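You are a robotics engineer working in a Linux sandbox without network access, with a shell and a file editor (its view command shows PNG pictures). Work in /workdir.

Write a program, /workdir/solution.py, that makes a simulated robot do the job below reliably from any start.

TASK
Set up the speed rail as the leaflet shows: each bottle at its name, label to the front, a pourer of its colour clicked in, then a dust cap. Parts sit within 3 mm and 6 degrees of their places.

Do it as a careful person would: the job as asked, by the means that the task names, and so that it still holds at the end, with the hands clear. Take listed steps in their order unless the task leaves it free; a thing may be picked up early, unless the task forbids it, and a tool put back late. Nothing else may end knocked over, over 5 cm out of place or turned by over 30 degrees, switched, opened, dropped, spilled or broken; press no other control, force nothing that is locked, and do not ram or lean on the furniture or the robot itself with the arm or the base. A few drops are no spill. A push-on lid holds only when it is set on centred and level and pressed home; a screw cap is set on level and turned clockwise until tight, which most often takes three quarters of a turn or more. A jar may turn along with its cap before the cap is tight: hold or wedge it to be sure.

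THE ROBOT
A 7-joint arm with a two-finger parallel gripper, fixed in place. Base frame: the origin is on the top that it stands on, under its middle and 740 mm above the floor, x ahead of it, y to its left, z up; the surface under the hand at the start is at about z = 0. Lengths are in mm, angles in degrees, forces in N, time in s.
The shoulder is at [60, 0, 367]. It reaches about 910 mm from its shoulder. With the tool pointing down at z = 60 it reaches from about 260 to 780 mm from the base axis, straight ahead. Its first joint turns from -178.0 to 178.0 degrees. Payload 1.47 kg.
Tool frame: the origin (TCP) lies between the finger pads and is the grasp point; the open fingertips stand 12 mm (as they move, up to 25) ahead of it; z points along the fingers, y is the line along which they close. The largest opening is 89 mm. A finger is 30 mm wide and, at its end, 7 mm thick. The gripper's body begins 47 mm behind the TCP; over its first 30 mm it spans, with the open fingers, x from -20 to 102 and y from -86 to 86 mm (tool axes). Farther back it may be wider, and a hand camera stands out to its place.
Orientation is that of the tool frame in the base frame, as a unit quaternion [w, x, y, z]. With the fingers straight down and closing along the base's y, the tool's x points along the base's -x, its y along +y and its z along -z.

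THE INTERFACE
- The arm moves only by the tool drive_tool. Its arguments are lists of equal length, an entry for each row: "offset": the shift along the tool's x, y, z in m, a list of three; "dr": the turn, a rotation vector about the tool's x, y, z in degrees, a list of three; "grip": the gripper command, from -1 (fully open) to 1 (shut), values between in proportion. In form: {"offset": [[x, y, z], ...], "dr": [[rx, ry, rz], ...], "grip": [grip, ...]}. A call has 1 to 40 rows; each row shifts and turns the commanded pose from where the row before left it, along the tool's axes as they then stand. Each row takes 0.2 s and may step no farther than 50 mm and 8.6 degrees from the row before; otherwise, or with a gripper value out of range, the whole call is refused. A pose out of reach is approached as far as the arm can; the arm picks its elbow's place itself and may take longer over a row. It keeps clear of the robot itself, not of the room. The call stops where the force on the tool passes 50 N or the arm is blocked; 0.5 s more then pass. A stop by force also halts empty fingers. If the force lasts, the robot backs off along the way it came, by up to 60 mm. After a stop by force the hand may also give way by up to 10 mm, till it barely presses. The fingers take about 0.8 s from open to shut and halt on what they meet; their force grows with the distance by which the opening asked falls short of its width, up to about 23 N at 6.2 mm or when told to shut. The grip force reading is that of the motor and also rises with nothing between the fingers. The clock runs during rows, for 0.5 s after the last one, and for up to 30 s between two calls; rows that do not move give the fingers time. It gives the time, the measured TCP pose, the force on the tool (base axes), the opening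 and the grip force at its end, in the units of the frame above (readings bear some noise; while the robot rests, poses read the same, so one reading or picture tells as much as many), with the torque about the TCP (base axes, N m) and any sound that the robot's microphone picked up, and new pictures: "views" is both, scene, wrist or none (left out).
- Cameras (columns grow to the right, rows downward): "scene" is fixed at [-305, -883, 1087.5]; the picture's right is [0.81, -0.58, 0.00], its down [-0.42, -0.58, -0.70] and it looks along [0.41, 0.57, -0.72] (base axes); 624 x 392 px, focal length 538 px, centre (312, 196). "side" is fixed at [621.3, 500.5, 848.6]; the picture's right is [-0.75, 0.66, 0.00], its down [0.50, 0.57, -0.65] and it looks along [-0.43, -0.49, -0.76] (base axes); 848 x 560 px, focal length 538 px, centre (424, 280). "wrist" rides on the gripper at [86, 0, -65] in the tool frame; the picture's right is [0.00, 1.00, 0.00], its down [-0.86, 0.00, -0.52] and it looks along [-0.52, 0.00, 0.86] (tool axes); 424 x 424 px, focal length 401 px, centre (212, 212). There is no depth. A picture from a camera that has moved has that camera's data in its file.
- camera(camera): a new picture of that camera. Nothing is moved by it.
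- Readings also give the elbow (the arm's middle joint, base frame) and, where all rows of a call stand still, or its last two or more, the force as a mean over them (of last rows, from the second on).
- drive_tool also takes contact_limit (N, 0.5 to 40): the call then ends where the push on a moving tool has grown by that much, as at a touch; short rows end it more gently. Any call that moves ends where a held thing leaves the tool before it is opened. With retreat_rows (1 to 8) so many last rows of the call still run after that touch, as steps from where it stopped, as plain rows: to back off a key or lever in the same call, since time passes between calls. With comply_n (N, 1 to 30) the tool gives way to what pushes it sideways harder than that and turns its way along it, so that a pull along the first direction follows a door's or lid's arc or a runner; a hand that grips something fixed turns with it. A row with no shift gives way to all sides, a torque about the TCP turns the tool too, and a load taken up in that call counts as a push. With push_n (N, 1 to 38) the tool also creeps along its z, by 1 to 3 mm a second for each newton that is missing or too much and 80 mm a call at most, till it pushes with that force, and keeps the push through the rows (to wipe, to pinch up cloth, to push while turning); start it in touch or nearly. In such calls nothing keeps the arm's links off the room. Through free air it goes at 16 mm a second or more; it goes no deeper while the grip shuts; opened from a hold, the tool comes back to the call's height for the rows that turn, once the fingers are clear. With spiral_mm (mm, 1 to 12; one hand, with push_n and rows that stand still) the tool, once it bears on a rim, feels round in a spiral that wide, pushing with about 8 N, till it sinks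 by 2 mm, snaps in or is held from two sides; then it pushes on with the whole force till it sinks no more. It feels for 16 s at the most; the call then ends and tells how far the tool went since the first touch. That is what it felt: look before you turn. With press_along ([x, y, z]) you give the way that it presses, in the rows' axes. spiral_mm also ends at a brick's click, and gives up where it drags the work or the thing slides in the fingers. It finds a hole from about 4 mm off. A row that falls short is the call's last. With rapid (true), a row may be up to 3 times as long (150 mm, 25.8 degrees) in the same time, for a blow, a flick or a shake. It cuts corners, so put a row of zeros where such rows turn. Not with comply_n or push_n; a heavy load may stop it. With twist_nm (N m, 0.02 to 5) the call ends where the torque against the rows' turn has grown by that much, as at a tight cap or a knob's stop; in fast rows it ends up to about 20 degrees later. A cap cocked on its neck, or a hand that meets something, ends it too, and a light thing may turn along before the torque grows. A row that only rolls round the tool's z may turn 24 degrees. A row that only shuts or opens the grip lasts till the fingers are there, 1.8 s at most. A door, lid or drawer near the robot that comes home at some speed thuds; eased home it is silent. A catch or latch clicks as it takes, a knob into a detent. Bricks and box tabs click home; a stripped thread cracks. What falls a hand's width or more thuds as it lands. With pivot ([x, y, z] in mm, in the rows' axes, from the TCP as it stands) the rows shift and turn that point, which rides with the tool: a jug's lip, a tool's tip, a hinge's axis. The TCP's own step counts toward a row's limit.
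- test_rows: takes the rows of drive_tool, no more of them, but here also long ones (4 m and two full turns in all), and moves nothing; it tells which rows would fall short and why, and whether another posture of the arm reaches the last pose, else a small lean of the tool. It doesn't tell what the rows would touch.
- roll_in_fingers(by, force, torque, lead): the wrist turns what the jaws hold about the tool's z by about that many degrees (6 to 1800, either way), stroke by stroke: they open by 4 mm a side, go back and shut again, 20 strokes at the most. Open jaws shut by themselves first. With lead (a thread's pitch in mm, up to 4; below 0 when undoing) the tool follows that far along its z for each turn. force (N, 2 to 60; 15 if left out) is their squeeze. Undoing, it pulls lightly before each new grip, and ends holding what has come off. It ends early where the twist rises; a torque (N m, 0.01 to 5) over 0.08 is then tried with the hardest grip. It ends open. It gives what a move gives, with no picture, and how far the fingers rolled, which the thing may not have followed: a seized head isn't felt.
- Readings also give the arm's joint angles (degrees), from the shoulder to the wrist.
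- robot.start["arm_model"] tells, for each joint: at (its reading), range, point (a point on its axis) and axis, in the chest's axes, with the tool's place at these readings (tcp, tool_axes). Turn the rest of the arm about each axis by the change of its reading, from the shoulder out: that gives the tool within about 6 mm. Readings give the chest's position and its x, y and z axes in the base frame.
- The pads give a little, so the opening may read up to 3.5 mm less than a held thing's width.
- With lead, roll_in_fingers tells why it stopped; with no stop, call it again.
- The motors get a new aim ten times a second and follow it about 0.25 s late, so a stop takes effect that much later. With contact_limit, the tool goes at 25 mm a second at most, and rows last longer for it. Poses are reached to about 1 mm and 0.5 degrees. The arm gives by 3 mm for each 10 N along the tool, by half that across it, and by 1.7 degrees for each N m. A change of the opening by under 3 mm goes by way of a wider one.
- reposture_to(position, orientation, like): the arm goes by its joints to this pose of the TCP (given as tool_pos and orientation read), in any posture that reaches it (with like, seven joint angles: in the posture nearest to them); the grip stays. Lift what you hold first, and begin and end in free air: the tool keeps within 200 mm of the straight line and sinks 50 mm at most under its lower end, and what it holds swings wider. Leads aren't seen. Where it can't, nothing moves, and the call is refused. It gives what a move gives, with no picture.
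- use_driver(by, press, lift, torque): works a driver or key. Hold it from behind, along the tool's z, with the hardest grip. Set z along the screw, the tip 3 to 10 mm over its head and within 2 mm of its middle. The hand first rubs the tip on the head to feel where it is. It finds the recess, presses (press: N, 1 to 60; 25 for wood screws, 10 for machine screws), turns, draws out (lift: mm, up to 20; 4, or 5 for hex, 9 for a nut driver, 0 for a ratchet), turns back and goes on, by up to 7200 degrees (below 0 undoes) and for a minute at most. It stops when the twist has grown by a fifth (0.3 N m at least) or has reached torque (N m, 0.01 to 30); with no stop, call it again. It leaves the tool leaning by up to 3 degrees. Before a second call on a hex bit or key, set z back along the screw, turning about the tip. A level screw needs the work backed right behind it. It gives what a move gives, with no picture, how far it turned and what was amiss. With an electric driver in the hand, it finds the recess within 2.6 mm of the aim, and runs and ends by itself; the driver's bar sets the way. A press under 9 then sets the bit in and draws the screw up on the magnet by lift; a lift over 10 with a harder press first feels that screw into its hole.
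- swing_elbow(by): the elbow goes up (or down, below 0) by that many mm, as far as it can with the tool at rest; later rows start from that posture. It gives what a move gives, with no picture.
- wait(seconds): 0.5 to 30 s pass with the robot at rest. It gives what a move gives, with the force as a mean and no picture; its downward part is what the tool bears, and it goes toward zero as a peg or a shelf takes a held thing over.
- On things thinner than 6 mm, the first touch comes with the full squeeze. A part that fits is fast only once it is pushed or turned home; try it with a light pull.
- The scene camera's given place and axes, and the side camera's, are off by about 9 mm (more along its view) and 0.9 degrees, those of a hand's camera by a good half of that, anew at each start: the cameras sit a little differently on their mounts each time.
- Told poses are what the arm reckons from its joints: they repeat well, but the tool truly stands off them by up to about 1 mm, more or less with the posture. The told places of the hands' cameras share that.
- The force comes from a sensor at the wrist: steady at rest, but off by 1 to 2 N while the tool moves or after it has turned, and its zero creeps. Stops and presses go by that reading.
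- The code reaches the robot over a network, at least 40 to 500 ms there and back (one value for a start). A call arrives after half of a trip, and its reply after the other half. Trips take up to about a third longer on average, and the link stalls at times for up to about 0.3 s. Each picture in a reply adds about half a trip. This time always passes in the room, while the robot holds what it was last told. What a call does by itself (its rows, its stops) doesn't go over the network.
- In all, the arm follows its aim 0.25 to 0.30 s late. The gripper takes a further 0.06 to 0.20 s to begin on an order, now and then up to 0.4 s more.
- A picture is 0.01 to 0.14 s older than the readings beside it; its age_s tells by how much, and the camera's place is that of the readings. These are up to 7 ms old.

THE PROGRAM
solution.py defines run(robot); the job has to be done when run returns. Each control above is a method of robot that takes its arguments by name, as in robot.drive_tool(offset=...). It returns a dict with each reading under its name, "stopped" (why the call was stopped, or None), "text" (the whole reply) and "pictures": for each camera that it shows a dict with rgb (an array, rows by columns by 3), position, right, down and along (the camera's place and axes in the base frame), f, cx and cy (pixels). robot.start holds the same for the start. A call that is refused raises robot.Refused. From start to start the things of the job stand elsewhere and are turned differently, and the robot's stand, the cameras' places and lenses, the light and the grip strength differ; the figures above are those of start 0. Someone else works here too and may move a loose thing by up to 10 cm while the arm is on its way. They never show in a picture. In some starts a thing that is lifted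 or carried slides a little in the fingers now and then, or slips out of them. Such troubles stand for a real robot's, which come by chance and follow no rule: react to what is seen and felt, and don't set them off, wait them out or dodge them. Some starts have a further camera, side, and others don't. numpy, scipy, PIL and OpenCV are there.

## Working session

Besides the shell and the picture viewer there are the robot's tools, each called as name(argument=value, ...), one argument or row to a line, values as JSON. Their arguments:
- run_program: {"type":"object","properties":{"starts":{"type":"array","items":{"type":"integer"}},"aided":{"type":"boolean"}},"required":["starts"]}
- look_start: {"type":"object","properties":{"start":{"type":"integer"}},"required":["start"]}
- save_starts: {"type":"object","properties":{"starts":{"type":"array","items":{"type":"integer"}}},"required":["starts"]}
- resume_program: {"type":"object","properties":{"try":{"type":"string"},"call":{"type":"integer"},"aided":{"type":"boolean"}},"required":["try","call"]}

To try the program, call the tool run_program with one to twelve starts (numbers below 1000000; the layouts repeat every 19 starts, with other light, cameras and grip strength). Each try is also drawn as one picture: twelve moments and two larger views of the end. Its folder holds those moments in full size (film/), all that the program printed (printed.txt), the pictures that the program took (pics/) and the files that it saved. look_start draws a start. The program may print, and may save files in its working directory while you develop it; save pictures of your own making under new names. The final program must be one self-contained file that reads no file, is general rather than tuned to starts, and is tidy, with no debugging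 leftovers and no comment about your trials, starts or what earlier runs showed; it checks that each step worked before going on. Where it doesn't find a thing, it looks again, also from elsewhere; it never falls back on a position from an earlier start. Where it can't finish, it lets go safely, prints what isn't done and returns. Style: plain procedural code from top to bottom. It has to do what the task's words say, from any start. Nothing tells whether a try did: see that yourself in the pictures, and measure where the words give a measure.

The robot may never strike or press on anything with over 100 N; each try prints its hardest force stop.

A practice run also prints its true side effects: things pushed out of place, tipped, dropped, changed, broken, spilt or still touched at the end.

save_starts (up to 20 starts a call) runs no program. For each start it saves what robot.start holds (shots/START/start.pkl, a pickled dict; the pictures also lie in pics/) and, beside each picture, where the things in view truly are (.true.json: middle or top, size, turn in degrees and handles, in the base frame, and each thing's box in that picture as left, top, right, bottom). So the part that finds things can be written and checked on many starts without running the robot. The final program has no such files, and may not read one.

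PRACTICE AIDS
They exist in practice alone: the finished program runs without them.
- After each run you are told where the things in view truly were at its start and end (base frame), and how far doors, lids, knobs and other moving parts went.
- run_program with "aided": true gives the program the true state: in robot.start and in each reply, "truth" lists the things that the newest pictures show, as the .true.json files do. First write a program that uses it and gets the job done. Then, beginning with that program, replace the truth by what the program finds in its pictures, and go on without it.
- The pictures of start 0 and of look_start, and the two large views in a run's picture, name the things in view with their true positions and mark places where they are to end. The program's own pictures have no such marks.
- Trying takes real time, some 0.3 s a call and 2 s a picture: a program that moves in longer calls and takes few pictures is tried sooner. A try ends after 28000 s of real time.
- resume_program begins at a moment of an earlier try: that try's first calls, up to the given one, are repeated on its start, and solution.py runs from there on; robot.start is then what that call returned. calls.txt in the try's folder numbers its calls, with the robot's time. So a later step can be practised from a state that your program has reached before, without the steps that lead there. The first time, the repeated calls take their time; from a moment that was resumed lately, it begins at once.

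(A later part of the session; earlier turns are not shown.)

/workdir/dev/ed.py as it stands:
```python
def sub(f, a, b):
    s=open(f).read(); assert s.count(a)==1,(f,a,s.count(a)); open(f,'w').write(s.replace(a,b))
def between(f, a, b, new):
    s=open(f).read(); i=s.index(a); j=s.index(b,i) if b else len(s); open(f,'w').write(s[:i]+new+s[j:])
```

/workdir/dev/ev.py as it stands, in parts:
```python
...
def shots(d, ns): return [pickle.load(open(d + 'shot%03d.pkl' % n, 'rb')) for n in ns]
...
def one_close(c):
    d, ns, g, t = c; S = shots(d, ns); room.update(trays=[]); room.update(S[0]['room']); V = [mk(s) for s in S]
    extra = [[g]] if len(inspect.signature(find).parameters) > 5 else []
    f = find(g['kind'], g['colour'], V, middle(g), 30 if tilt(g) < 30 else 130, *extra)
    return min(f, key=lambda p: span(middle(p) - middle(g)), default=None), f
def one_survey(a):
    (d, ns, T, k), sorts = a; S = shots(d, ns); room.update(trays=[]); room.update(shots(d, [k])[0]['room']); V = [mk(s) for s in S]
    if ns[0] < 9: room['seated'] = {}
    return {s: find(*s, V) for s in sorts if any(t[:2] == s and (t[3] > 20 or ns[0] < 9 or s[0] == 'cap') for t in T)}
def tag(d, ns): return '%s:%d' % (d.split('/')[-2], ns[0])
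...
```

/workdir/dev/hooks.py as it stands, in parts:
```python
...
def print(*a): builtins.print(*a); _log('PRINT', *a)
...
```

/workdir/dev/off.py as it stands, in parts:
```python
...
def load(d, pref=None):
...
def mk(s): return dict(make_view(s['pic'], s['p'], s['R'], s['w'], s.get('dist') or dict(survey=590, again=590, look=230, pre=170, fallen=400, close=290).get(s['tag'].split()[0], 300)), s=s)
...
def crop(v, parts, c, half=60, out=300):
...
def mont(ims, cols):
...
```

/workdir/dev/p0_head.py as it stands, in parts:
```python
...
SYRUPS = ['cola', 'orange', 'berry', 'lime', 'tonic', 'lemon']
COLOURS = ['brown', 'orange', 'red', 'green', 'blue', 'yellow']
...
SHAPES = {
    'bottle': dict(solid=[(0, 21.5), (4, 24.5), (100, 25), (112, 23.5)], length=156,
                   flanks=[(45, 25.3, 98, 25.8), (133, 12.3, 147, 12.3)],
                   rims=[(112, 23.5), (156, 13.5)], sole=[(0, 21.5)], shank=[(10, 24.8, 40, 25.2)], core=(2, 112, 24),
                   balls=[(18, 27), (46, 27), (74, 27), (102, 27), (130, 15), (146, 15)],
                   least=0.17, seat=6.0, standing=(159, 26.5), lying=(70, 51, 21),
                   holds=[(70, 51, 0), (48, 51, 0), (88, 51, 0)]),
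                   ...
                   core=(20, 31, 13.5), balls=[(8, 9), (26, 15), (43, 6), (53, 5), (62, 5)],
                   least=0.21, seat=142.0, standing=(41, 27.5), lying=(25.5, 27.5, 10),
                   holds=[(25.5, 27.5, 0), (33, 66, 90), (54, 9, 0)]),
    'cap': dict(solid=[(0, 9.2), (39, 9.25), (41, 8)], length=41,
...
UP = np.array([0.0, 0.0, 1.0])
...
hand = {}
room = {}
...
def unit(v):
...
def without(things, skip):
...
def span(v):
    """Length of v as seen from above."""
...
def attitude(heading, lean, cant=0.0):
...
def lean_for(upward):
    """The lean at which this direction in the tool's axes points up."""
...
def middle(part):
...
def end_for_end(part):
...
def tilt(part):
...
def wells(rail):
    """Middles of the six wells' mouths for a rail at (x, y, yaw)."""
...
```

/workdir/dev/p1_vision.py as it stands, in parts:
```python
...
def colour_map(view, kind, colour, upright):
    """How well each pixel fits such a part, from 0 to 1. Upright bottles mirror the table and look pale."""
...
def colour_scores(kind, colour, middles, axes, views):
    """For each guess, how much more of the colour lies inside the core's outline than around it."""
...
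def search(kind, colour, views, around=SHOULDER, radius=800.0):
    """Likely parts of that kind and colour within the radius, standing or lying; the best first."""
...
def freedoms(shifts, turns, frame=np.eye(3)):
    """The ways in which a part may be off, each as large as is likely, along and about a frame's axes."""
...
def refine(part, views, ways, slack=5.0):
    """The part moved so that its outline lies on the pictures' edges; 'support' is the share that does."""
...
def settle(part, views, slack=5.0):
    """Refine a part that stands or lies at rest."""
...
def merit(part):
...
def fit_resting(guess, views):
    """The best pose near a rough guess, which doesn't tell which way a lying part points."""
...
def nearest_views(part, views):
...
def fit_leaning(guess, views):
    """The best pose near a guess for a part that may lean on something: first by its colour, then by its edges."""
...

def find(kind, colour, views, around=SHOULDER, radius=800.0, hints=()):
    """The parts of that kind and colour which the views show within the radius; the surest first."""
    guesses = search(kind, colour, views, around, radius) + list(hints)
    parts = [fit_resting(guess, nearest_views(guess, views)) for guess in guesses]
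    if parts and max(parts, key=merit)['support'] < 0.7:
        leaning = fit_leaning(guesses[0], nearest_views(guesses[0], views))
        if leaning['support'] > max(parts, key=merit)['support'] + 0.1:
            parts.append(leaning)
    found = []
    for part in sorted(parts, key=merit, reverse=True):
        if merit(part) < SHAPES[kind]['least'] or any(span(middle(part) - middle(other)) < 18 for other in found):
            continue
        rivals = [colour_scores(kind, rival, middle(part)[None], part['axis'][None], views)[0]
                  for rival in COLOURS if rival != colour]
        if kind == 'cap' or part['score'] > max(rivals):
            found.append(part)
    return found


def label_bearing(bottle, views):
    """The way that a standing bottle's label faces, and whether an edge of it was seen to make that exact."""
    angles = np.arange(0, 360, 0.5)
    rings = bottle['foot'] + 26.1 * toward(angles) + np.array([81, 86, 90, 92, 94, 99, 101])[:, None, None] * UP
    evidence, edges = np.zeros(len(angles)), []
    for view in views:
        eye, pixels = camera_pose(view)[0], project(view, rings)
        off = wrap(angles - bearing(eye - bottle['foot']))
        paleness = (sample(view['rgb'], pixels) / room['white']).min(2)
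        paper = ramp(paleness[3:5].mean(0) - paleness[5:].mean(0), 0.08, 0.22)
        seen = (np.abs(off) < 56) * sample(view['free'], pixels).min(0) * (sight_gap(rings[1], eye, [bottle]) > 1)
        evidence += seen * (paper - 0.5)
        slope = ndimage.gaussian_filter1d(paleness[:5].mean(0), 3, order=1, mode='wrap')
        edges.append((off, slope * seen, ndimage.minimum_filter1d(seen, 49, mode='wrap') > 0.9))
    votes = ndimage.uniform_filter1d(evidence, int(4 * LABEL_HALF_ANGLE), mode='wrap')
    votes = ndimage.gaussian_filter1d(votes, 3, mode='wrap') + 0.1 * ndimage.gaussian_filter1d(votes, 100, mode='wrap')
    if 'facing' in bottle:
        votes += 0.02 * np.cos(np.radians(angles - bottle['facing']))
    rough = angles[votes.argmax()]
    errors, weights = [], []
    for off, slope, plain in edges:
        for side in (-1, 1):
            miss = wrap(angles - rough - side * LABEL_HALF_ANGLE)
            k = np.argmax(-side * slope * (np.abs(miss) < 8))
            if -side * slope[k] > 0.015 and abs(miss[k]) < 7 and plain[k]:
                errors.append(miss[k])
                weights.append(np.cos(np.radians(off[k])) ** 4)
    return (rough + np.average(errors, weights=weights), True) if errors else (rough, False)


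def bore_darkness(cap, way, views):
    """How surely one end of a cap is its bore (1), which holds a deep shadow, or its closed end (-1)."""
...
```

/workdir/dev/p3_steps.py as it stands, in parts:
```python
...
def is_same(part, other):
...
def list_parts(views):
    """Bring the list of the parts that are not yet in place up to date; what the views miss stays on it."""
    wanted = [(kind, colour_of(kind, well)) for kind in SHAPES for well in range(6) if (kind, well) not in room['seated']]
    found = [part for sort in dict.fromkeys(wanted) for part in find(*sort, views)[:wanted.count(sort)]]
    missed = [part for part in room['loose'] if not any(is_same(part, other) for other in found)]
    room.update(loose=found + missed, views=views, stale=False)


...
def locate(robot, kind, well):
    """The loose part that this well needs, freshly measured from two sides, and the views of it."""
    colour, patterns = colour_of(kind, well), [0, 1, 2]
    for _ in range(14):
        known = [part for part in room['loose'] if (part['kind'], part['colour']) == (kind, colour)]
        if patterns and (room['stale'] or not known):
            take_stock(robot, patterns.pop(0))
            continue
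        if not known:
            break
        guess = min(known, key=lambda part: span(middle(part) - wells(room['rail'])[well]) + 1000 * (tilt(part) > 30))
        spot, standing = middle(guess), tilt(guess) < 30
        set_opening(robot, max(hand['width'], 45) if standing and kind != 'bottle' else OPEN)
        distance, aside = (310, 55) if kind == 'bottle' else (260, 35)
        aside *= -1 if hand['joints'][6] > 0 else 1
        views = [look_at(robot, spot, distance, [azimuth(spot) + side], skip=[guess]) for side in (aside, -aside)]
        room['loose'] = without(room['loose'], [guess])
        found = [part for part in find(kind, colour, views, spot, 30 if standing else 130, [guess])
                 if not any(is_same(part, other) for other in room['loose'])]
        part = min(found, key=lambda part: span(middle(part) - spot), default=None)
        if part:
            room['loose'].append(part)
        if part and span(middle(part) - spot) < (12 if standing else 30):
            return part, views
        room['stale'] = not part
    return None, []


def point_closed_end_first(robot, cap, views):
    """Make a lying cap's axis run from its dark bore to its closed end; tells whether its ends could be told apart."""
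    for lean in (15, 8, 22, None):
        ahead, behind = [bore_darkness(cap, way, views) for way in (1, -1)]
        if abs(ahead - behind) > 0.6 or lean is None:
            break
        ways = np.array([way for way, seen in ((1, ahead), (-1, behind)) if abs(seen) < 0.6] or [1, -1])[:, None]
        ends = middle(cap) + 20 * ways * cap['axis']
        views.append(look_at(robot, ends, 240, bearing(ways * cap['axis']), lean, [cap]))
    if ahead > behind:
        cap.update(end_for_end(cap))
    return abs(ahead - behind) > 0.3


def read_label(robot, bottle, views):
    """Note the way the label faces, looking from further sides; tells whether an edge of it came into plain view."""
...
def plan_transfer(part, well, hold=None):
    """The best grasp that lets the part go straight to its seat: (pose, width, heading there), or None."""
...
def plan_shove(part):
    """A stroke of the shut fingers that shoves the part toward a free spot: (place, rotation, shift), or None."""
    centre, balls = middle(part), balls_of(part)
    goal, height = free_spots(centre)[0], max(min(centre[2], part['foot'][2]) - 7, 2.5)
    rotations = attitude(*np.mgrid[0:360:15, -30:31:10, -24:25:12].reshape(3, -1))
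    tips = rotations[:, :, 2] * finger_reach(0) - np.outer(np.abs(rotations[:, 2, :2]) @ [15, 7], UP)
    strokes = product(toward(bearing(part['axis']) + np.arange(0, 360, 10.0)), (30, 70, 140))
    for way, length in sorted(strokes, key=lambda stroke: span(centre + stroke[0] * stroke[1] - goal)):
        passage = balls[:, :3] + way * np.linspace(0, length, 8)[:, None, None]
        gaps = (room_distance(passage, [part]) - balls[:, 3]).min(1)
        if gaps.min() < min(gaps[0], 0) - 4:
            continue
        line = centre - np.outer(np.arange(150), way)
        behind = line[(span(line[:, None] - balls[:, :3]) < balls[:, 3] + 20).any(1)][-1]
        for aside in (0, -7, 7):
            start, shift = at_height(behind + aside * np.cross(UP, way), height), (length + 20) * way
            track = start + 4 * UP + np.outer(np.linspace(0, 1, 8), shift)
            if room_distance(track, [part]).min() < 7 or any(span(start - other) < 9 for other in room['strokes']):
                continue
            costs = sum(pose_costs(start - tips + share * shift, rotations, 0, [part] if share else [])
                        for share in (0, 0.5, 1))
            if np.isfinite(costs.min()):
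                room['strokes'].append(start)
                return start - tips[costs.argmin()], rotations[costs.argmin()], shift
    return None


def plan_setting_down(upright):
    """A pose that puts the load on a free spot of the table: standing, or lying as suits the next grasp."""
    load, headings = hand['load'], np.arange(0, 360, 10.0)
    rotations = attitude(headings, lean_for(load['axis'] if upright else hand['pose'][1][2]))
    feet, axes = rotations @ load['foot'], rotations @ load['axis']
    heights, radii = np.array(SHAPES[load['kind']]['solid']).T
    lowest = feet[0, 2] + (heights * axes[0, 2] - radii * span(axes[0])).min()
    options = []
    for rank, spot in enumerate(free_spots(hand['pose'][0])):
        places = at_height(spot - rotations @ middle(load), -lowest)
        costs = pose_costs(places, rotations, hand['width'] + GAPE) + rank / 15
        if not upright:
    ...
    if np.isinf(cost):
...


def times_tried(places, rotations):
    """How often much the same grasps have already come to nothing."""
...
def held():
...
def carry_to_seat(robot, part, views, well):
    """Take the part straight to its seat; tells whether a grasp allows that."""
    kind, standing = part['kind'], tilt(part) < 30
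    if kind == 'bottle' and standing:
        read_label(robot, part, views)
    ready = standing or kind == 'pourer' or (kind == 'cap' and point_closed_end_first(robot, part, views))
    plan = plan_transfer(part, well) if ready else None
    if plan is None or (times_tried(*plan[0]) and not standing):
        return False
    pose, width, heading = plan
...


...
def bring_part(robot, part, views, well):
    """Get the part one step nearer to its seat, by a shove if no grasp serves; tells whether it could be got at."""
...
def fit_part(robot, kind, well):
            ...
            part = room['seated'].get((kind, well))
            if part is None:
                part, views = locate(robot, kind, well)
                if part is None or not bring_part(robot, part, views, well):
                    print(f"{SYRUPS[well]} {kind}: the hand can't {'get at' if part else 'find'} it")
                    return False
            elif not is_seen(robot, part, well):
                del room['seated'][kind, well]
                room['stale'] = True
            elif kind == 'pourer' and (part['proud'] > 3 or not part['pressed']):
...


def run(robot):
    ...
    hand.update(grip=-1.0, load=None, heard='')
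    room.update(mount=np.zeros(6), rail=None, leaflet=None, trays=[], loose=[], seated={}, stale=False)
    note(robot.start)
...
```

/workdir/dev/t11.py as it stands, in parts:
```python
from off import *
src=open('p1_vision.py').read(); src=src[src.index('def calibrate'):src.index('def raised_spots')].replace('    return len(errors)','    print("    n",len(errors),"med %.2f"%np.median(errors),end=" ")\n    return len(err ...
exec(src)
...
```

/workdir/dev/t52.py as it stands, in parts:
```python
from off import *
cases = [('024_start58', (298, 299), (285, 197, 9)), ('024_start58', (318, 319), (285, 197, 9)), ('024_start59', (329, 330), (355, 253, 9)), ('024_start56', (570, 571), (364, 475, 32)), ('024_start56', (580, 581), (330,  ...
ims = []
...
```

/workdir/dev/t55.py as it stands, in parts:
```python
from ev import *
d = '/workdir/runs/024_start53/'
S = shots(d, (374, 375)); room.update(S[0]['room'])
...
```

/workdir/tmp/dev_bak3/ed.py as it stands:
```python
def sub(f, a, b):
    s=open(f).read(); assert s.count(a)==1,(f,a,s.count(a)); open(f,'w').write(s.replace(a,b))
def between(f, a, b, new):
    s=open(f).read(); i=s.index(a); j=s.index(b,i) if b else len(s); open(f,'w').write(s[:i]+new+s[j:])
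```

View /workdir/tmp/m.png

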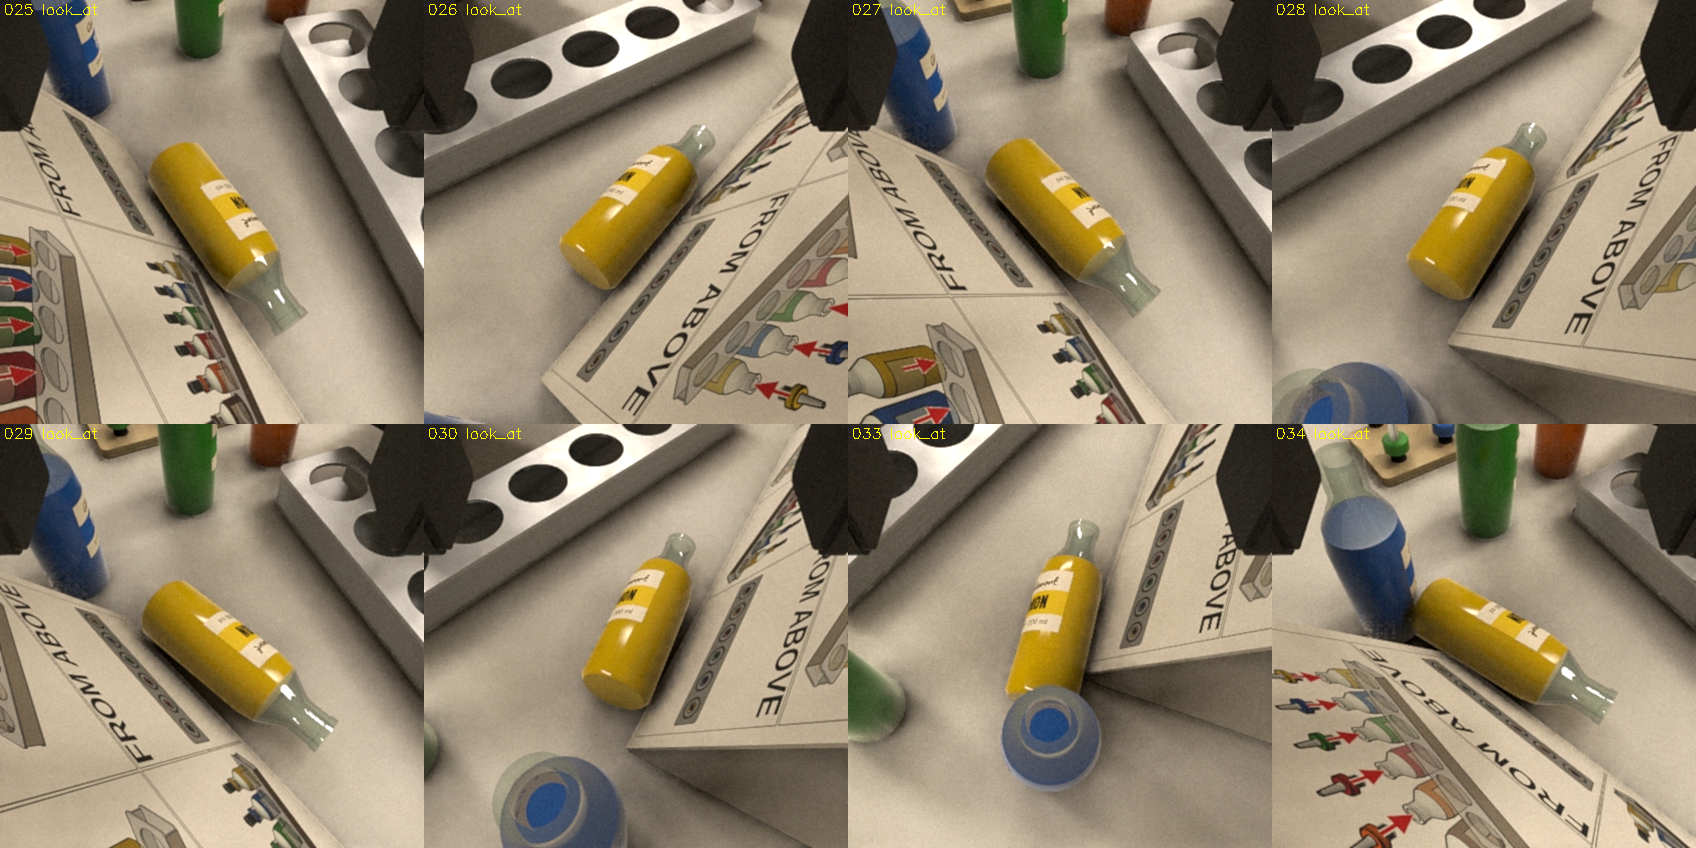

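```bash
cd /workdir/dev; python - <<'E'
from ed import *
sub('p0_head.py', "(54, 9, 0)", "(61, 8, 0)")
sub('p3_steps.py', "for aside in (0, -7, 7):", "for aside in (0, -7, 7, -12, 12):")
sub('p3_steps.py', """    rotations = attitude(headings, lean_for(load['axis'] if upright else hand['pose'][1][2]))
""", """    lean = lean_for(load['axis']) if upright else lean_for(hand['pose'][1][2]) + 42 * (tilt(held()) > 150)
    rotations = attitude(headings, lean)
""")
sub('p3_steps.py', '''    """A pose that puts the load on a free spot of the table: standing, or lying as suits the next grasp."""''', '''    """A pose that puts the load on a free spot of the table: standing, or lying as suits the next grasp.

    What is upside down is set down aslant, so that it comes to lie.
    """''')
sub('p3_steps.py', """    kind, standing = part['kind'], tilt(part) < 30
    if kind == 'bottle' and standing:
        read_label(robot, part, views)
    ready = standing or kind == 'pourer' or (kind == 'cap' and point_closed_end_first(robot, part, views))
    plan = plan_transfer(part, well) if ready else None
    if plan is None or (times_tried(*plan[0]) and not standing):
""", """    kind = part['kind']
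    if kind == 'bottle' and tilt(part) < 30:
        read_label(robot, part, views)
    ready = kind == 'pourer' or (kind == 'cap' and point_closed_end_first(robot, part, views)) or tilt(part) < 30
    plan = plan_transfer(part, well) if ready else None
    if plan is None or (times_tried(*plan[0]) and tilt(part) > 30):
""")
sub('p3_steps.py', "Make a lying cap's axis run", "Make a cap's axis run")
E
cat > t56.py <<'E'
from ev import *
vals = []
for d, ns, g, t in close:
    if g['kind'] == 'cap' and t and t[3] < 20:
        S = shots(d, ns); room.update(trays=[]); room.update(S[0]['room']); V = [mk(s) for s in S]
        g = [p for p in room['loose'] if p['kind'] == 'cap' and span(middle(p) - middle(g)) < 1][0]
        g.update(settle(g, V))
        vals.append([bore_darkness(g, w, V) for w in (1, -1)])
        if vals[-1][0] - vals[-1][1] > -0.9: print(tag(d, ns), vals[-1], tilt(g))
print(len(vals))
E
python t56.py
cat > t57.py <<'E'
from ev import *
ims = []
for r, n, kind, col, c in [('013_start32', 1, 'bottle', 'brown', (287, 280, 57)), ('024_start56', 396, 'cap', 'black', (282, -72, 9)), ('024_start56', 498, 'cap', 'black', (485, -501, 9)), ('024_start53', 182, 'cap', 'black', (302, 642, 9)), ('017_start48', 142, 'cap', 'black', (456, 119, 22))]:
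    d, ns, T, k = [s for s in surv if r in s[0] and s[1][0] == n][0]
    print(r, [(s[1][0], round(shots(d, s[1][:1])[0]['p'][2])) for s in surv if r in s[0] and any(span(t[2] - c) < 5 for t in s[2])])
    room.update(trays=[]); room.update(shots(d, [k])[0]['room']); V = [mk(s) for s in shots(d, ns)]; c = np.array(c, float)
    g = search(kind, col, V); near = [x for x in g if span(middle(x) - c) < 20]
    print(len(g), g[-1]['score'], [(np.round(middle(x)).tolist(), round(tilt(x)), round(float(x['score']), 2)) for x in near])
    ps = [fit_resting(x, nearest_views(x, V)) for x in near]
    print('   ', [(np.round(middle(x)).tolist(), round(tilt(x)), round(float(x['score']), 2), round(float(x['support']), 2)) for x in ps])
    for v in nearest_views(dict(kind='cap', foot=c - 20 * UP, axis=UP), V):
        ims.append(crop(v, sorted(ps, key=merit)[-1:], c, 90 if kind == 'bottle' else 45, 240))
        m = colour_map(v, kind, col, kind == 'bottle')
        ims.append(crop(dict(v, rgb=np.dstack([m / (5 if kind == 'cap' else 1)] * 3) * room['white']), [], c, 90 if kind == 'bottle' else 45, 240))
mont(ims, 6)
E
python t57.py
```

```text
161
013_start32 [(1, 520)]
1 0.7917106 [([284.0, 280.0, 60.0], 0, 0.79)]
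    [([286.0, 280.0, 56.0], 0, 0.82, 0.41)]
024_start56 [(376, 519), (386, 450), (396, 480), (414, 520), (424, 450), (434, 480), (452, 520), (462, 450), (472, 480), (488, 520), (498, 450), (508, 480), (524, 520), (534, 450), (544, 480), (562, 520), (572, 450), (582, 480)]
40 0.57592946 []
    []
024_start56 [(488, 520), (498, 450), (508, 480)]
40 0.5166881 []
    []
024_start53 [(126, 520), (155, 520), (182, 450), (190, 480), (246, 520), (265, 521), (281, 520), (360, 519), (392, 520), (431, 520)]
40 0.47463295 []
    []
017_start48 [(142, 520), (188, 450), (196, 480)]
40 0.60481226 [([463.0, 119.0, 22.0], 0, 0.72), ([463.0, 122.0, 32.0], 0, 0.7), ([453.0, 122.0, 21.0], 90, 0.6)]
    [([464.0, 120.0, 18.0], 0, 0.73, 0.52), ([470.0, 120.0, 30.0], 0, 0.26, 0.45), ([460.0, 119.0, 21.0], 91, 0.47, 0.55)]
```

View /workdir/tmp/m.png

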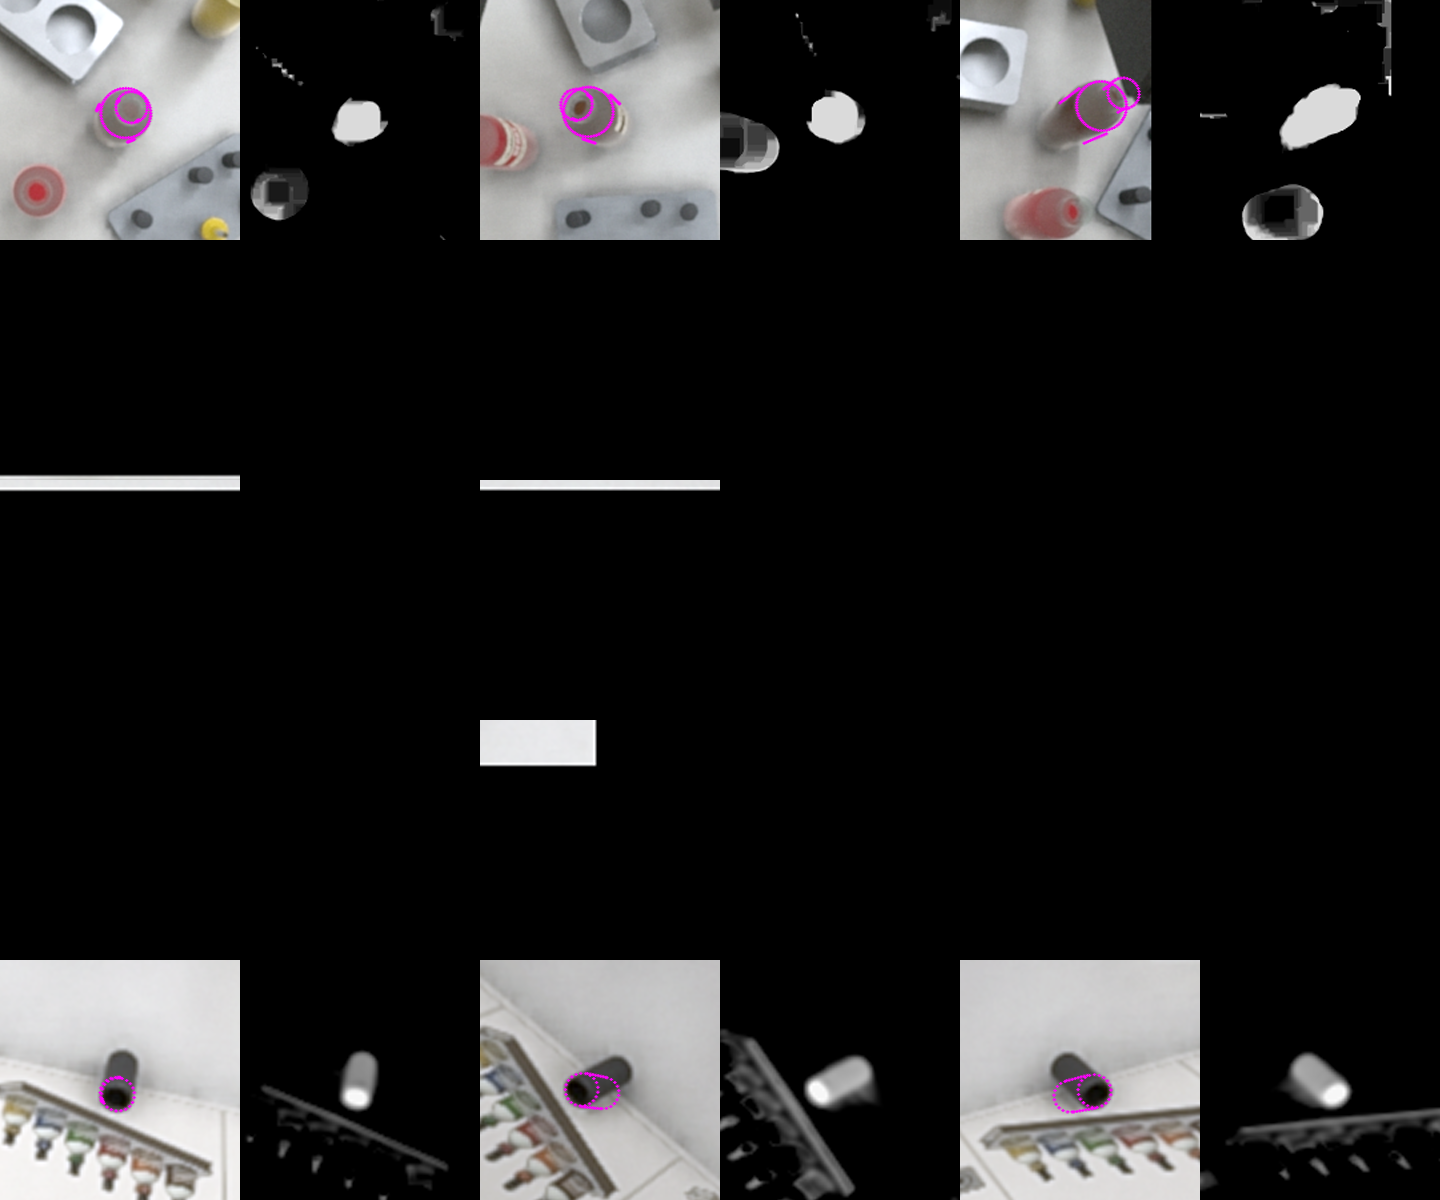

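```bash
cd /workdir/dev; python - <<'E'
from ed import *
sub('p0_head.py', "least=0.17,", "least=0.08,")
sub('p0_head.py', "least=0.21,", "least=0.14,")
between('p1_vision.py', "def find(kind, colour, views", "def label_bearing", '''def distinct(parts, known):
    """The parts, the surest first, less those that stand where a surer or a known one does."""
    kept = []
    for part in sorted(parts, key=merit, reverse=True):
        if all(span(middle(part) - middle(other)) > 17 for other in known + kept):
            kept.append(part)
    return kept


def has_its_colour(part, views):
    return part['kind'] == 'cap' or part['colour'] == max(COLOURS, key=lambda colour: colour_scores(
        part['kind'], colour, middle(part)[None], part['axis'][None], nearest_views(part, views))[0])


def find(guesses, views, count, known):
    """The surest parts that the views show near the guesses: that many at most, and none of the known ones."""
    parts = [fit_resting(guess, nearest_views(guess, views)) for guess in guesses]
    parts = distinct([part for part in parts if has_its_colour(part, views)], known)
    if any(part['support'] < 0.7 for part in parts[:count]):
        for part in parts[:count + 2]:
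            leaning = fit_leaning(part, nearest_views(part, views)) if part['support'] < 0.7 else part
            if leaning['support'] > part['support'] + 0.1:
                parts.append(leaning)
    return [part for part in distinct(parts, known) if merit(part) > SHAPES[part['kind']]['least']][:count]


''')
sub('p3_steps.py', "for part in find(*sort, views)[:wanted.count(sort)]]", "for part in find(search(*sort, views), views, wanted.count(sort), [])]")
sub('p3_steps.py', """        found = [part for part in find(kind, colour, views, spot, 30 if standing else 130, [guess])
                 if not any(is_same(part, other) for other in room['loose'])]
        part = min(found, key=lambda part: span(middle(part) - spot), default=None)
        if part:
            room['loose'].append(part)
        if part and span(middle(part) - spot) < (12 if standing else 30):
            return part, views
        room['stale'] = not part
""", """        guesses = search(kind, colour, views, spot, 30 if standing else 130) + [guess]
        found = find(guesses, views, 1, without(known, [guess]))
        room.update(loose=without(room['loose'], [guess]) + found, stale=not found)
        if found and span(middle(found[0]) - spot) < (12 if standing else 30):
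            return found[0], views
""")
sub('p3_steps.py', """        room['loose'] = without(room['loose'], [guess])
        guesses""", "        guesses")
sub('ev.py', """    extra = [[g]] if len(inspect.signature(find).parameters) > 5 else []
    f = find(g['kind'], g['colour'], V, middle(g), 30 if tilt(g) < 30 else 130, *extra)
""", """    known = [p for p in room['loose'] if (p['kind'], p['colour']) == (g['kind'], g['colour']) and span(middle(p) - middle(g)) > 0.1]
    f = find(search(g['kind'], g['colour'], V, middle(g), 30 if tilt(g) < 30 else 130) + [g], V, 1, known)
""")
sub('ev.py', "{s: find(*s, V) for", "{s: find(search(*s, V), V, sum(t[:2] == s for t in T), []) for")
E
cat > uq.sh <<'E'
awk '{k=$1" "substr($2,1,11)" "$4$5$6$7; s[k]++; if(s[k]==1){o[++n]=k; l[k]=$0}} END{for(i=1;i<=n;i++) print l[o[i]], "x" s[o[i]]}'
E
time python ev.py close pourer bottle cap; cp ../tmp/m.png ../tmp/a.png; time python ev.py survey pourer bottle cap | bash uq.sh
```

```text
022_start50:260 green pourer truth None t0 0.74/0.52 e0.0
022_start50:269 green pourer truth None t0 0.73/0.53 e0.0
022_start50:321 green pourer truth None t0 0.74/0.51 e0.0
024_start53:297 black cap truth None None
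024_start53:323 black cap truth None None
024_start53:333 black cap truth None None
024_start56:303 black cap truth (array([ 198., -347.,   17.]), 118) None
024_start56:313 black cap truth None None
024_start59:242 black cap truth None None
024_start59:319 black cap truth None None
('bottle', np.False_) 58 min [0.35 0.5  0.71 0.11] p5 [0.36 0.52 0.76 0.28] med [0.59 0.86 0.84 0.83]
('bottle', np.True_) 65 min [0.27 0.61 0.67 0.24] p5 [0.46 0.75 0.74 0.35] med [0.6  0.86 0.84 1.  ]
('cap', np.False_) 161 min [0.39 0.43 0.91 0.14] p5 [0.42 0.45 0.93 0.37] med [0.85 0.93 0.96 0.96]
('cap', np.True_) 56 min [0.5  0.61 0.81 0.39] p5 [0.56 0.74 0.84 0.67] med [0.81 0.93 0.94 1.3 ]
('pourer', np.False_) 116 min [0.2  0.65 0.51 0.  ] p5 [0.51 0.66 0.81 0.  ] med [0.6  0.74 0.92 0.31]
('pourer', np.True_) 151 min [0.43 0.79 0.71 0.  ] p5 [0.48 0.81 0.74 0.  ] med [0.61 0.87 0.84 0.  ]
Still running in the background as job /tmp/bash_jobs.1000/041514c1543c (pid 7615).
real	4m32.955s
user	8m18.366s
sys	0m6.383s
```

```bash
tail -n +17 /tmp/bash_jobs.1000/041514c1543c/stdout
```

```text
MISS 017_start19:135 black [588. 147.   9.] 90 x3
FALSE 017_start19:158 black [299.  46.  39.] t43 0.77/0.61 x1
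FALSE 017_start19:181 black [300.  34.  43.] t165 0.76/0.60 x1
MISS 022_start51:154 orange [ 3. 77. 14.] 90 x8
MISS 022_start52:56 green [193.   2.  80.] 67 x1
MISS 022_start52:96 green [193.   3.  80.] 67 x1
FALSE 022_start52:96 green [ 322. -366.   79.] t179 0.32/0.58 x1
MISS 024_start53:182 black [302. 642.   9.] 90 x1
FALSE 024_start53:182 black [ 163. -627.   21.] t153 0.63/0.79 x1
MISS 024_start56:76 black [ 212. -371.   10.] 90 x6
FALSE 024_start56:101 black [274. -94.  33.] t138 0.78/0.58 x1
MISS 024_start56:287 black [364. 474.  33.] 0 x5
MISS 024_start56:396 black [282. -72.   9.] 89 x6
FALSE 024_start56:434 black [ 92. 797.  45.] t60 0.74/0.64 x1
FALSE 024_start56:472 black [ 92. 799.  41.] t60 0.72/0.66 x1
MISS 024_start56:498 black [ 485. -501.    9.] 89 x1
194 {'stand': 1064, 'lying': 306, 'miss_stand': 5, 'miss_lying': 27, 'false': 7} x1
```

View /workdir/tmp/a.png

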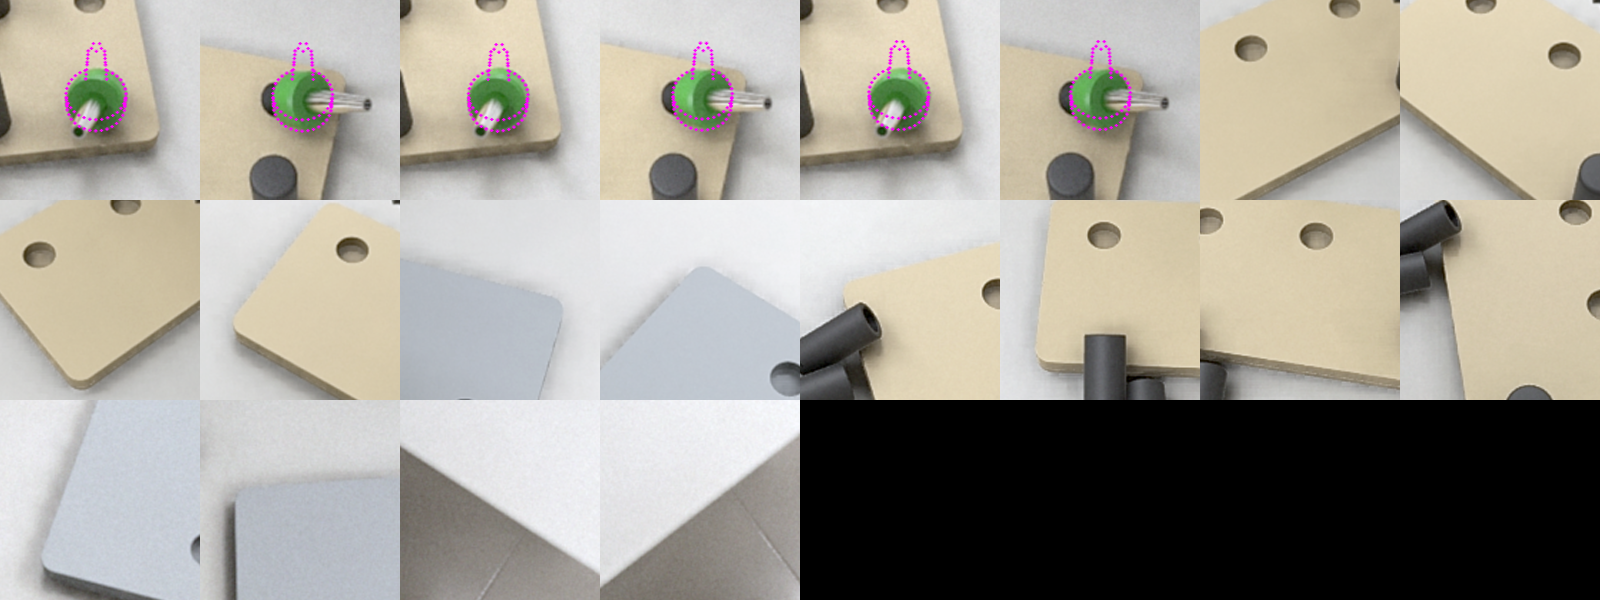

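```bash
cd /workdir/dev; cat > t58.py <<'E'
from ev import *
import itertools
def lean_fit(guess, views, sched, N, K, seed):
    low, high, girth = SHAPES[guess['kind']]['core']
    centres, axes, chance = middle(guess)[None], guess['axis'][None] * sched[0], np.random.default_rng(seed)
    for spread in sched[1:]:
        parents = chance.integers(len(axes), size=N)
        centres = centres[parents] + spread * girth * chance.normal(size=(N, 3))
        axes = unit(axes[parents] + spread * chance.normal(size=(N, 3)))
        best = np.argsort(-colour_scores(guess['kind'], guess['colour'], centres, axes, views))[:K]
        centres, axes = centres[best], axes[best]
    parts = [dict(guess, foot=centre - axis * (low + high) / 2, axis=axis) for centre, axis in zip(centres, axes)]
    for keep in (5, 2, 1):
        parts += [end_for_end(part) for part in parts]
        parts = [refine(part, views, freedoms([6, 6, 6], [8, 8, 8]), 3 + girth / 6) for part in parts]
        parts = sorted(parts, key=merit, reverse=True)[:keep]
    return parts[0]
cases = []
for r, n in [('022_start50', 260), ('022_start50', 269), ('022_start52', 162), ('022_start52', 172), ('024_start56', 408), ('022_start50', 114)]:
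    d, ns, g, t = [c for c in close if r in c[0] and c[1][0] == n][0]; cases.append((d, ns, ns[0], g['kind'], g['colour'], middle(g)))
for r, n, kind, col, c in [('022_start52', 56, 'bottle', 'green', (193, 2, 80)), ('022_start52', 96, 'bottle', 'green', (193, 2, 80)), ('017_start48', 142, 'cap', 'black', (456, 119, 22)), ('024_start56', 101, 'pourer', 'blue', (202, -417, 15))]:
    d, ns, T, k = [s for s in surv if r in s[0] and s[1][0] == n][0]; cases.append((d, ns, k, kind, col, np.array(c, float)))
def job(c):
    d, ns, k, kind, col, c = c
    room.update(trays=[]); room.update(shots(d, [k])[0]['room']); V = [mk(s) for s in shots(d, ns)]
    G = search(kind, col, V, c, 40); out = tag(d, ns)
    if not G: return out + ' no guess'
    g = max([fit_resting(x, nearest_views(x, V)) for x in G], key=merit); V = nearest_views(g, V)
    for sched, N, K in [((1, .6, .4, .25, .15), 500, 15), ((0, .5, .4, .25, .15), 1000, 15), ((0, .3, .4, .25, .15, .1), 800, 15), ((0, .4, .3, .2), 1500, 25)]:
        t = time.time(); r = [lean_fit(g, V, sched, N, K, s)['support'] for s in range(5)]
        out += '\n    %s %.1fs' % (np.round(r, 2), (time.time() - t) / 5)
    return out
for o in mp.Pool(2).map(job, cases): print(o)
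E
python t58.py
```

```text
Traceback (most recent call last):
  File "/workdir/dev/t58.py", line 20, in <module>
    d, ns, g, t = [c for c in close if r in c[0] and c[1][0] == n][0]; cases.append((d, ns, ns[0], g['kind'], g['colour'], middle(g)))
                  ~~~~~~~~~~~~~~~~~~~~~~~~~~~~~~~~~~~~~~~~~~~~~~~~^^^
IndexError: list index out of range
```

```bash
cd /workdir/dev; sed -i "s/('024_start56', 408)/('024_start56', 303)/" t58.py; python t58.py
```

```text
022_start50:260
    [0.54 0.87 0.87 0.87 0.87] 1.0s
    [0.87 0.87 0.87 0.87 0.87] 1.0s
    [0.87 0.87 0.87 0.87 0.87] 1.0s
    [0.87 0.87 0.87 0.87 0.87] 1.4s
022_start50:269
    [0.52 0.86 0.86 0.86 0.86] 0.9s
    [0.86 0.86 0.86 0.86 0.86] 1.0s
    [0.86 0.86 0.86 0.86 0.86] 1.0s
    [0.86 0.86 0.86 0.86 0.86] 1.3s
022_start52:162
    [0.5  0.52 0.51 0.84 0.49] 1.4s
    [0.59 0.49 0.48 0.54 0.49] 1.5s
    [0.47 0.49 0.5  0.48 0.47] 1.4s
    [0.84 0.57 0.84 0.58 0.58] 1.9s
022_start52:172
    [0.52 0.53 0.84 0.51 0.48] 1.2s
    [0.49 0.48 0.52 0.52 0.51] 1.3s
    [0.51 0.5  0.48 0.85 0.49] 1.3s
    [0.46 0.53 0.51 0.52 0.86] 2.1s
024_start56:303
    [0.9 0.9 0.9 0.9 0.9] 0.5s
    [0.9 0.9 0.9 0.9 0.9] 0.5s
    [0.9 0.9 0.9 0.9 0.9] 0.6s
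    [0.9 0.9 0.9 0.9 0.9] 0.9s
022_start50:114
    [0.7 0.7 0.7 0.7 0.7] 1.2s
    [0.7 0.7 0.7 0.7 0.7] 1.3s
    [0.7 0.7 0.7 0.7 0.7] 1.2s
    [0.7 0.7 0.7 0.7 0.7] 1.7s
022_start52:56 no guess
022_start52:96 no guess
017_start48:142
    [0.78 0.78 0.78 0.78 0.78] 0.9s
    [0.78 0.78 0.78 0.78 0.78] 0.9s
    [0.78 0.78 0.78 0.78 0.78] 0.9s
    [0.78 0.78 0.78 0.78 0.78] 1.3s
024_start56:101
    [0.85 0.85 0.85 0.85 0.85] 1.2s
    [0.85 0.85 0.85 0.85 0.85] 1.2s
    [0.85 0.85 0.85 0.85 0.85] 1.2s
    [0.85 0.85 0.85 0.85 0.85] 1.8s
```

```bash
cd /workdir/dev; python - <<'E'
from ed import *
between('p1_vision.py', "    centres, axes, chance = middle(guess)", "        centres, axes = centres[best]", """    centres, axes, chance = middle(guess)[None], np.zeros((1, 3)), np.random.default_rng(0)
    for spread in (0.4, 0.3, 0.2):
        parents = chance.integers(len(axes), size=1500)
        centres = centres[parents] + spread * girth * chance.normal(size=(1500, 3))
        axes = unit(axes[parents] + spread * chance.normal(size=(1500, 3)))
        best = np.argsort(-colour_scores(guess['kind'], guess['colour'], centres, axes, views))[:25]
""")
sub('p3_steps.py', """        guess = min(known, key=lambda part: span(middle(part) - wells(room['rail'])[well]) + 1000 * (tilt(part) > 30))
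""", """        guess = min(known, key=lambda part: (sum(is_same(part, other) for other in room['stuck']), tilt(part) > 30,
                                             span(middle(part) - wells(room['rail'])[well])))
""")
sub('p3_steps.py', """                if part is None or not bring_part(robot, part, views, well):
                    print(f"{SYRUPS[well]} {kind}: the hand can't {'get at' if part else 'find'} it")
                    return False
""", """                if part is None:
                    print(f'{SYRUPS[well]} {kind}: it is nowhere to be seen')
                    return False
                if not bring_part(robot, part, views, well):
                    print(f"{SYRUPS[well]} {kind}: the hand can't get at it")
                    room['stuck'].append(part)
                    return False
""")
sub('p3_steps.py', "trays=[], loose=[], seated={}", "trays=[], loose=[], stuck=[], seated={}")
E
cd ..; grep "INJECT\|is_seen.*->\|PRINT" runs/024_start53/log.txt | cut -c1-130 | head -70
```

```text
  108 c53 INJECT bottle [337.5, -47.8, 351.7]
  190 c101 is_seen [, blue bottle [203.7, -3.1, 6.0] t0 b0 s0.84/0.91, 4] -> True
  236 c130 INJECT bottle [290.5, -80.7, 347.2]
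  448 c247 is_seen [, yellow bottle [186.6, -73.0, 6.0] t0 b0 s0.85/0.91, 5] -> True
  481 c269 INJECT bottle [389.0, -85.5, 353.3]
  652 c364 is_seen [, green bottle [220.8, 66.7, 6.0] t0 b0 s0.77/0.85, 3] -> True
  693 c392 is_seen [, red bottle [237.8, 136.7, 6.0] t0 b0 s0.86/0.89, 2] -> True
  747 c423 INJECT bottle [254.7, 206.2, 240.6]
  755 c431 is_seen [, orange bottle [254.8, 206.6, 6.0] t0 b0 s0.00/0.00, 1] -> False
  981 c554 is_seen [, orange bottle [254.9, 206.6, 6.0] t0 b0 s0.83/0.93, 1] -> True
 1007 c573 INJECT bottle [275.5, 297.1, 263.9]
 1017 c582 is_seen [, brown bottle [271.9, 276.6, 6.0] t0 b0 s0.00/0.00, 0] -> False
 1216 c696 is_seen [, brown bottle [271.9, 276.4, 6.0] t0 b0 s0.44/0.92, 0] -> True
 1276 c734 INJECT pourer [350.0, -177.3, 159.4]
 1398 c805 is_seen [, blue pourer [203.9, -3.4, 142.0] t0 b0 s0.00/0.99, 4] -> True
 1429 c822 INJECT pourer [46.1, 561.5, 124.8]
 1547 c886 PRINT lemon pourer: the pourer is no longer where it was
 1580 c906 PRINT lemon pourer: the fingers did not close on the pourer
 1678 c963 is_seen [, yellow pourer [185.6, -73.1, 142.0] t0 b0 s0.00/0.99, 5] -> True
 1725 c989 INJECT pourer [382.9, 33.3, 229.6]
 1908 c1098 is_seen [, green pourer [220.3, 67.0, 142.0] t0 b0 s0.00/0.94, 3] -> True
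 1939 c1116 INJECT pourer [295.9, 244.7, 237.1]
 2056 c1188 is_seen [, red pourer [238.0, 137.1, 142.0] t0 b0 s0.00/0.99, 2] -> True
 2084 c1205 INJECT pourer [297.3, 385.0, 159.4]
 2160 c1255 is_seen [, orange pourer [255.5, 206.4, 142.0] t0 b0 s0.00/0.97, 1] -> True
 2192 c1274 INJECT pourer [419.8, -26.9, 181.5]
 2314 c1346 is_seen [, brown pourer [272.0, 276.3, 142.0] t0 b0 s0.00/0.89, 0] -> True
 2382 c1388 INJECT cap [266.0, -22.4, 269.0]
 2438 c1430 is_seen [, black cap [203.6, -3.6, 174.0] t0 b0 s0.70/1.00, 4] -> True
 2534 c1498 INJECT cap [392.3, 126.7, 191.5]
 2708 c1613 PRINT lemon cap: the hand can't get at it
 2734 c1627 PRINT lime cap: the hand can't get at it
 2761 c1641 PRINT berry cap: the hand can't get at it
 2788 c1655 PRINT orange cap: the hand can't get at it
 2868 c1697 INJECT cap [201.2, 378.5, 183.5]
 3050 c1806 PRINT cola cap: the hand can't get at it
 3116 c1844 PRINT cola cap: the hand can't get at it
 3142 c1857 PRINT orange cap: the hand can't get at it
 3170 c1871 PRINT berry cap: the hand can't get at it
 3198 c1885 PRINT lime cap: the hand can't get at it
 3282 c1937 PRINT lemon cap: the hand can't get at it
 3287 c1938 PRINT Not done: cola cap, orange cap, berry cap, lime cap, lemon cap
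```

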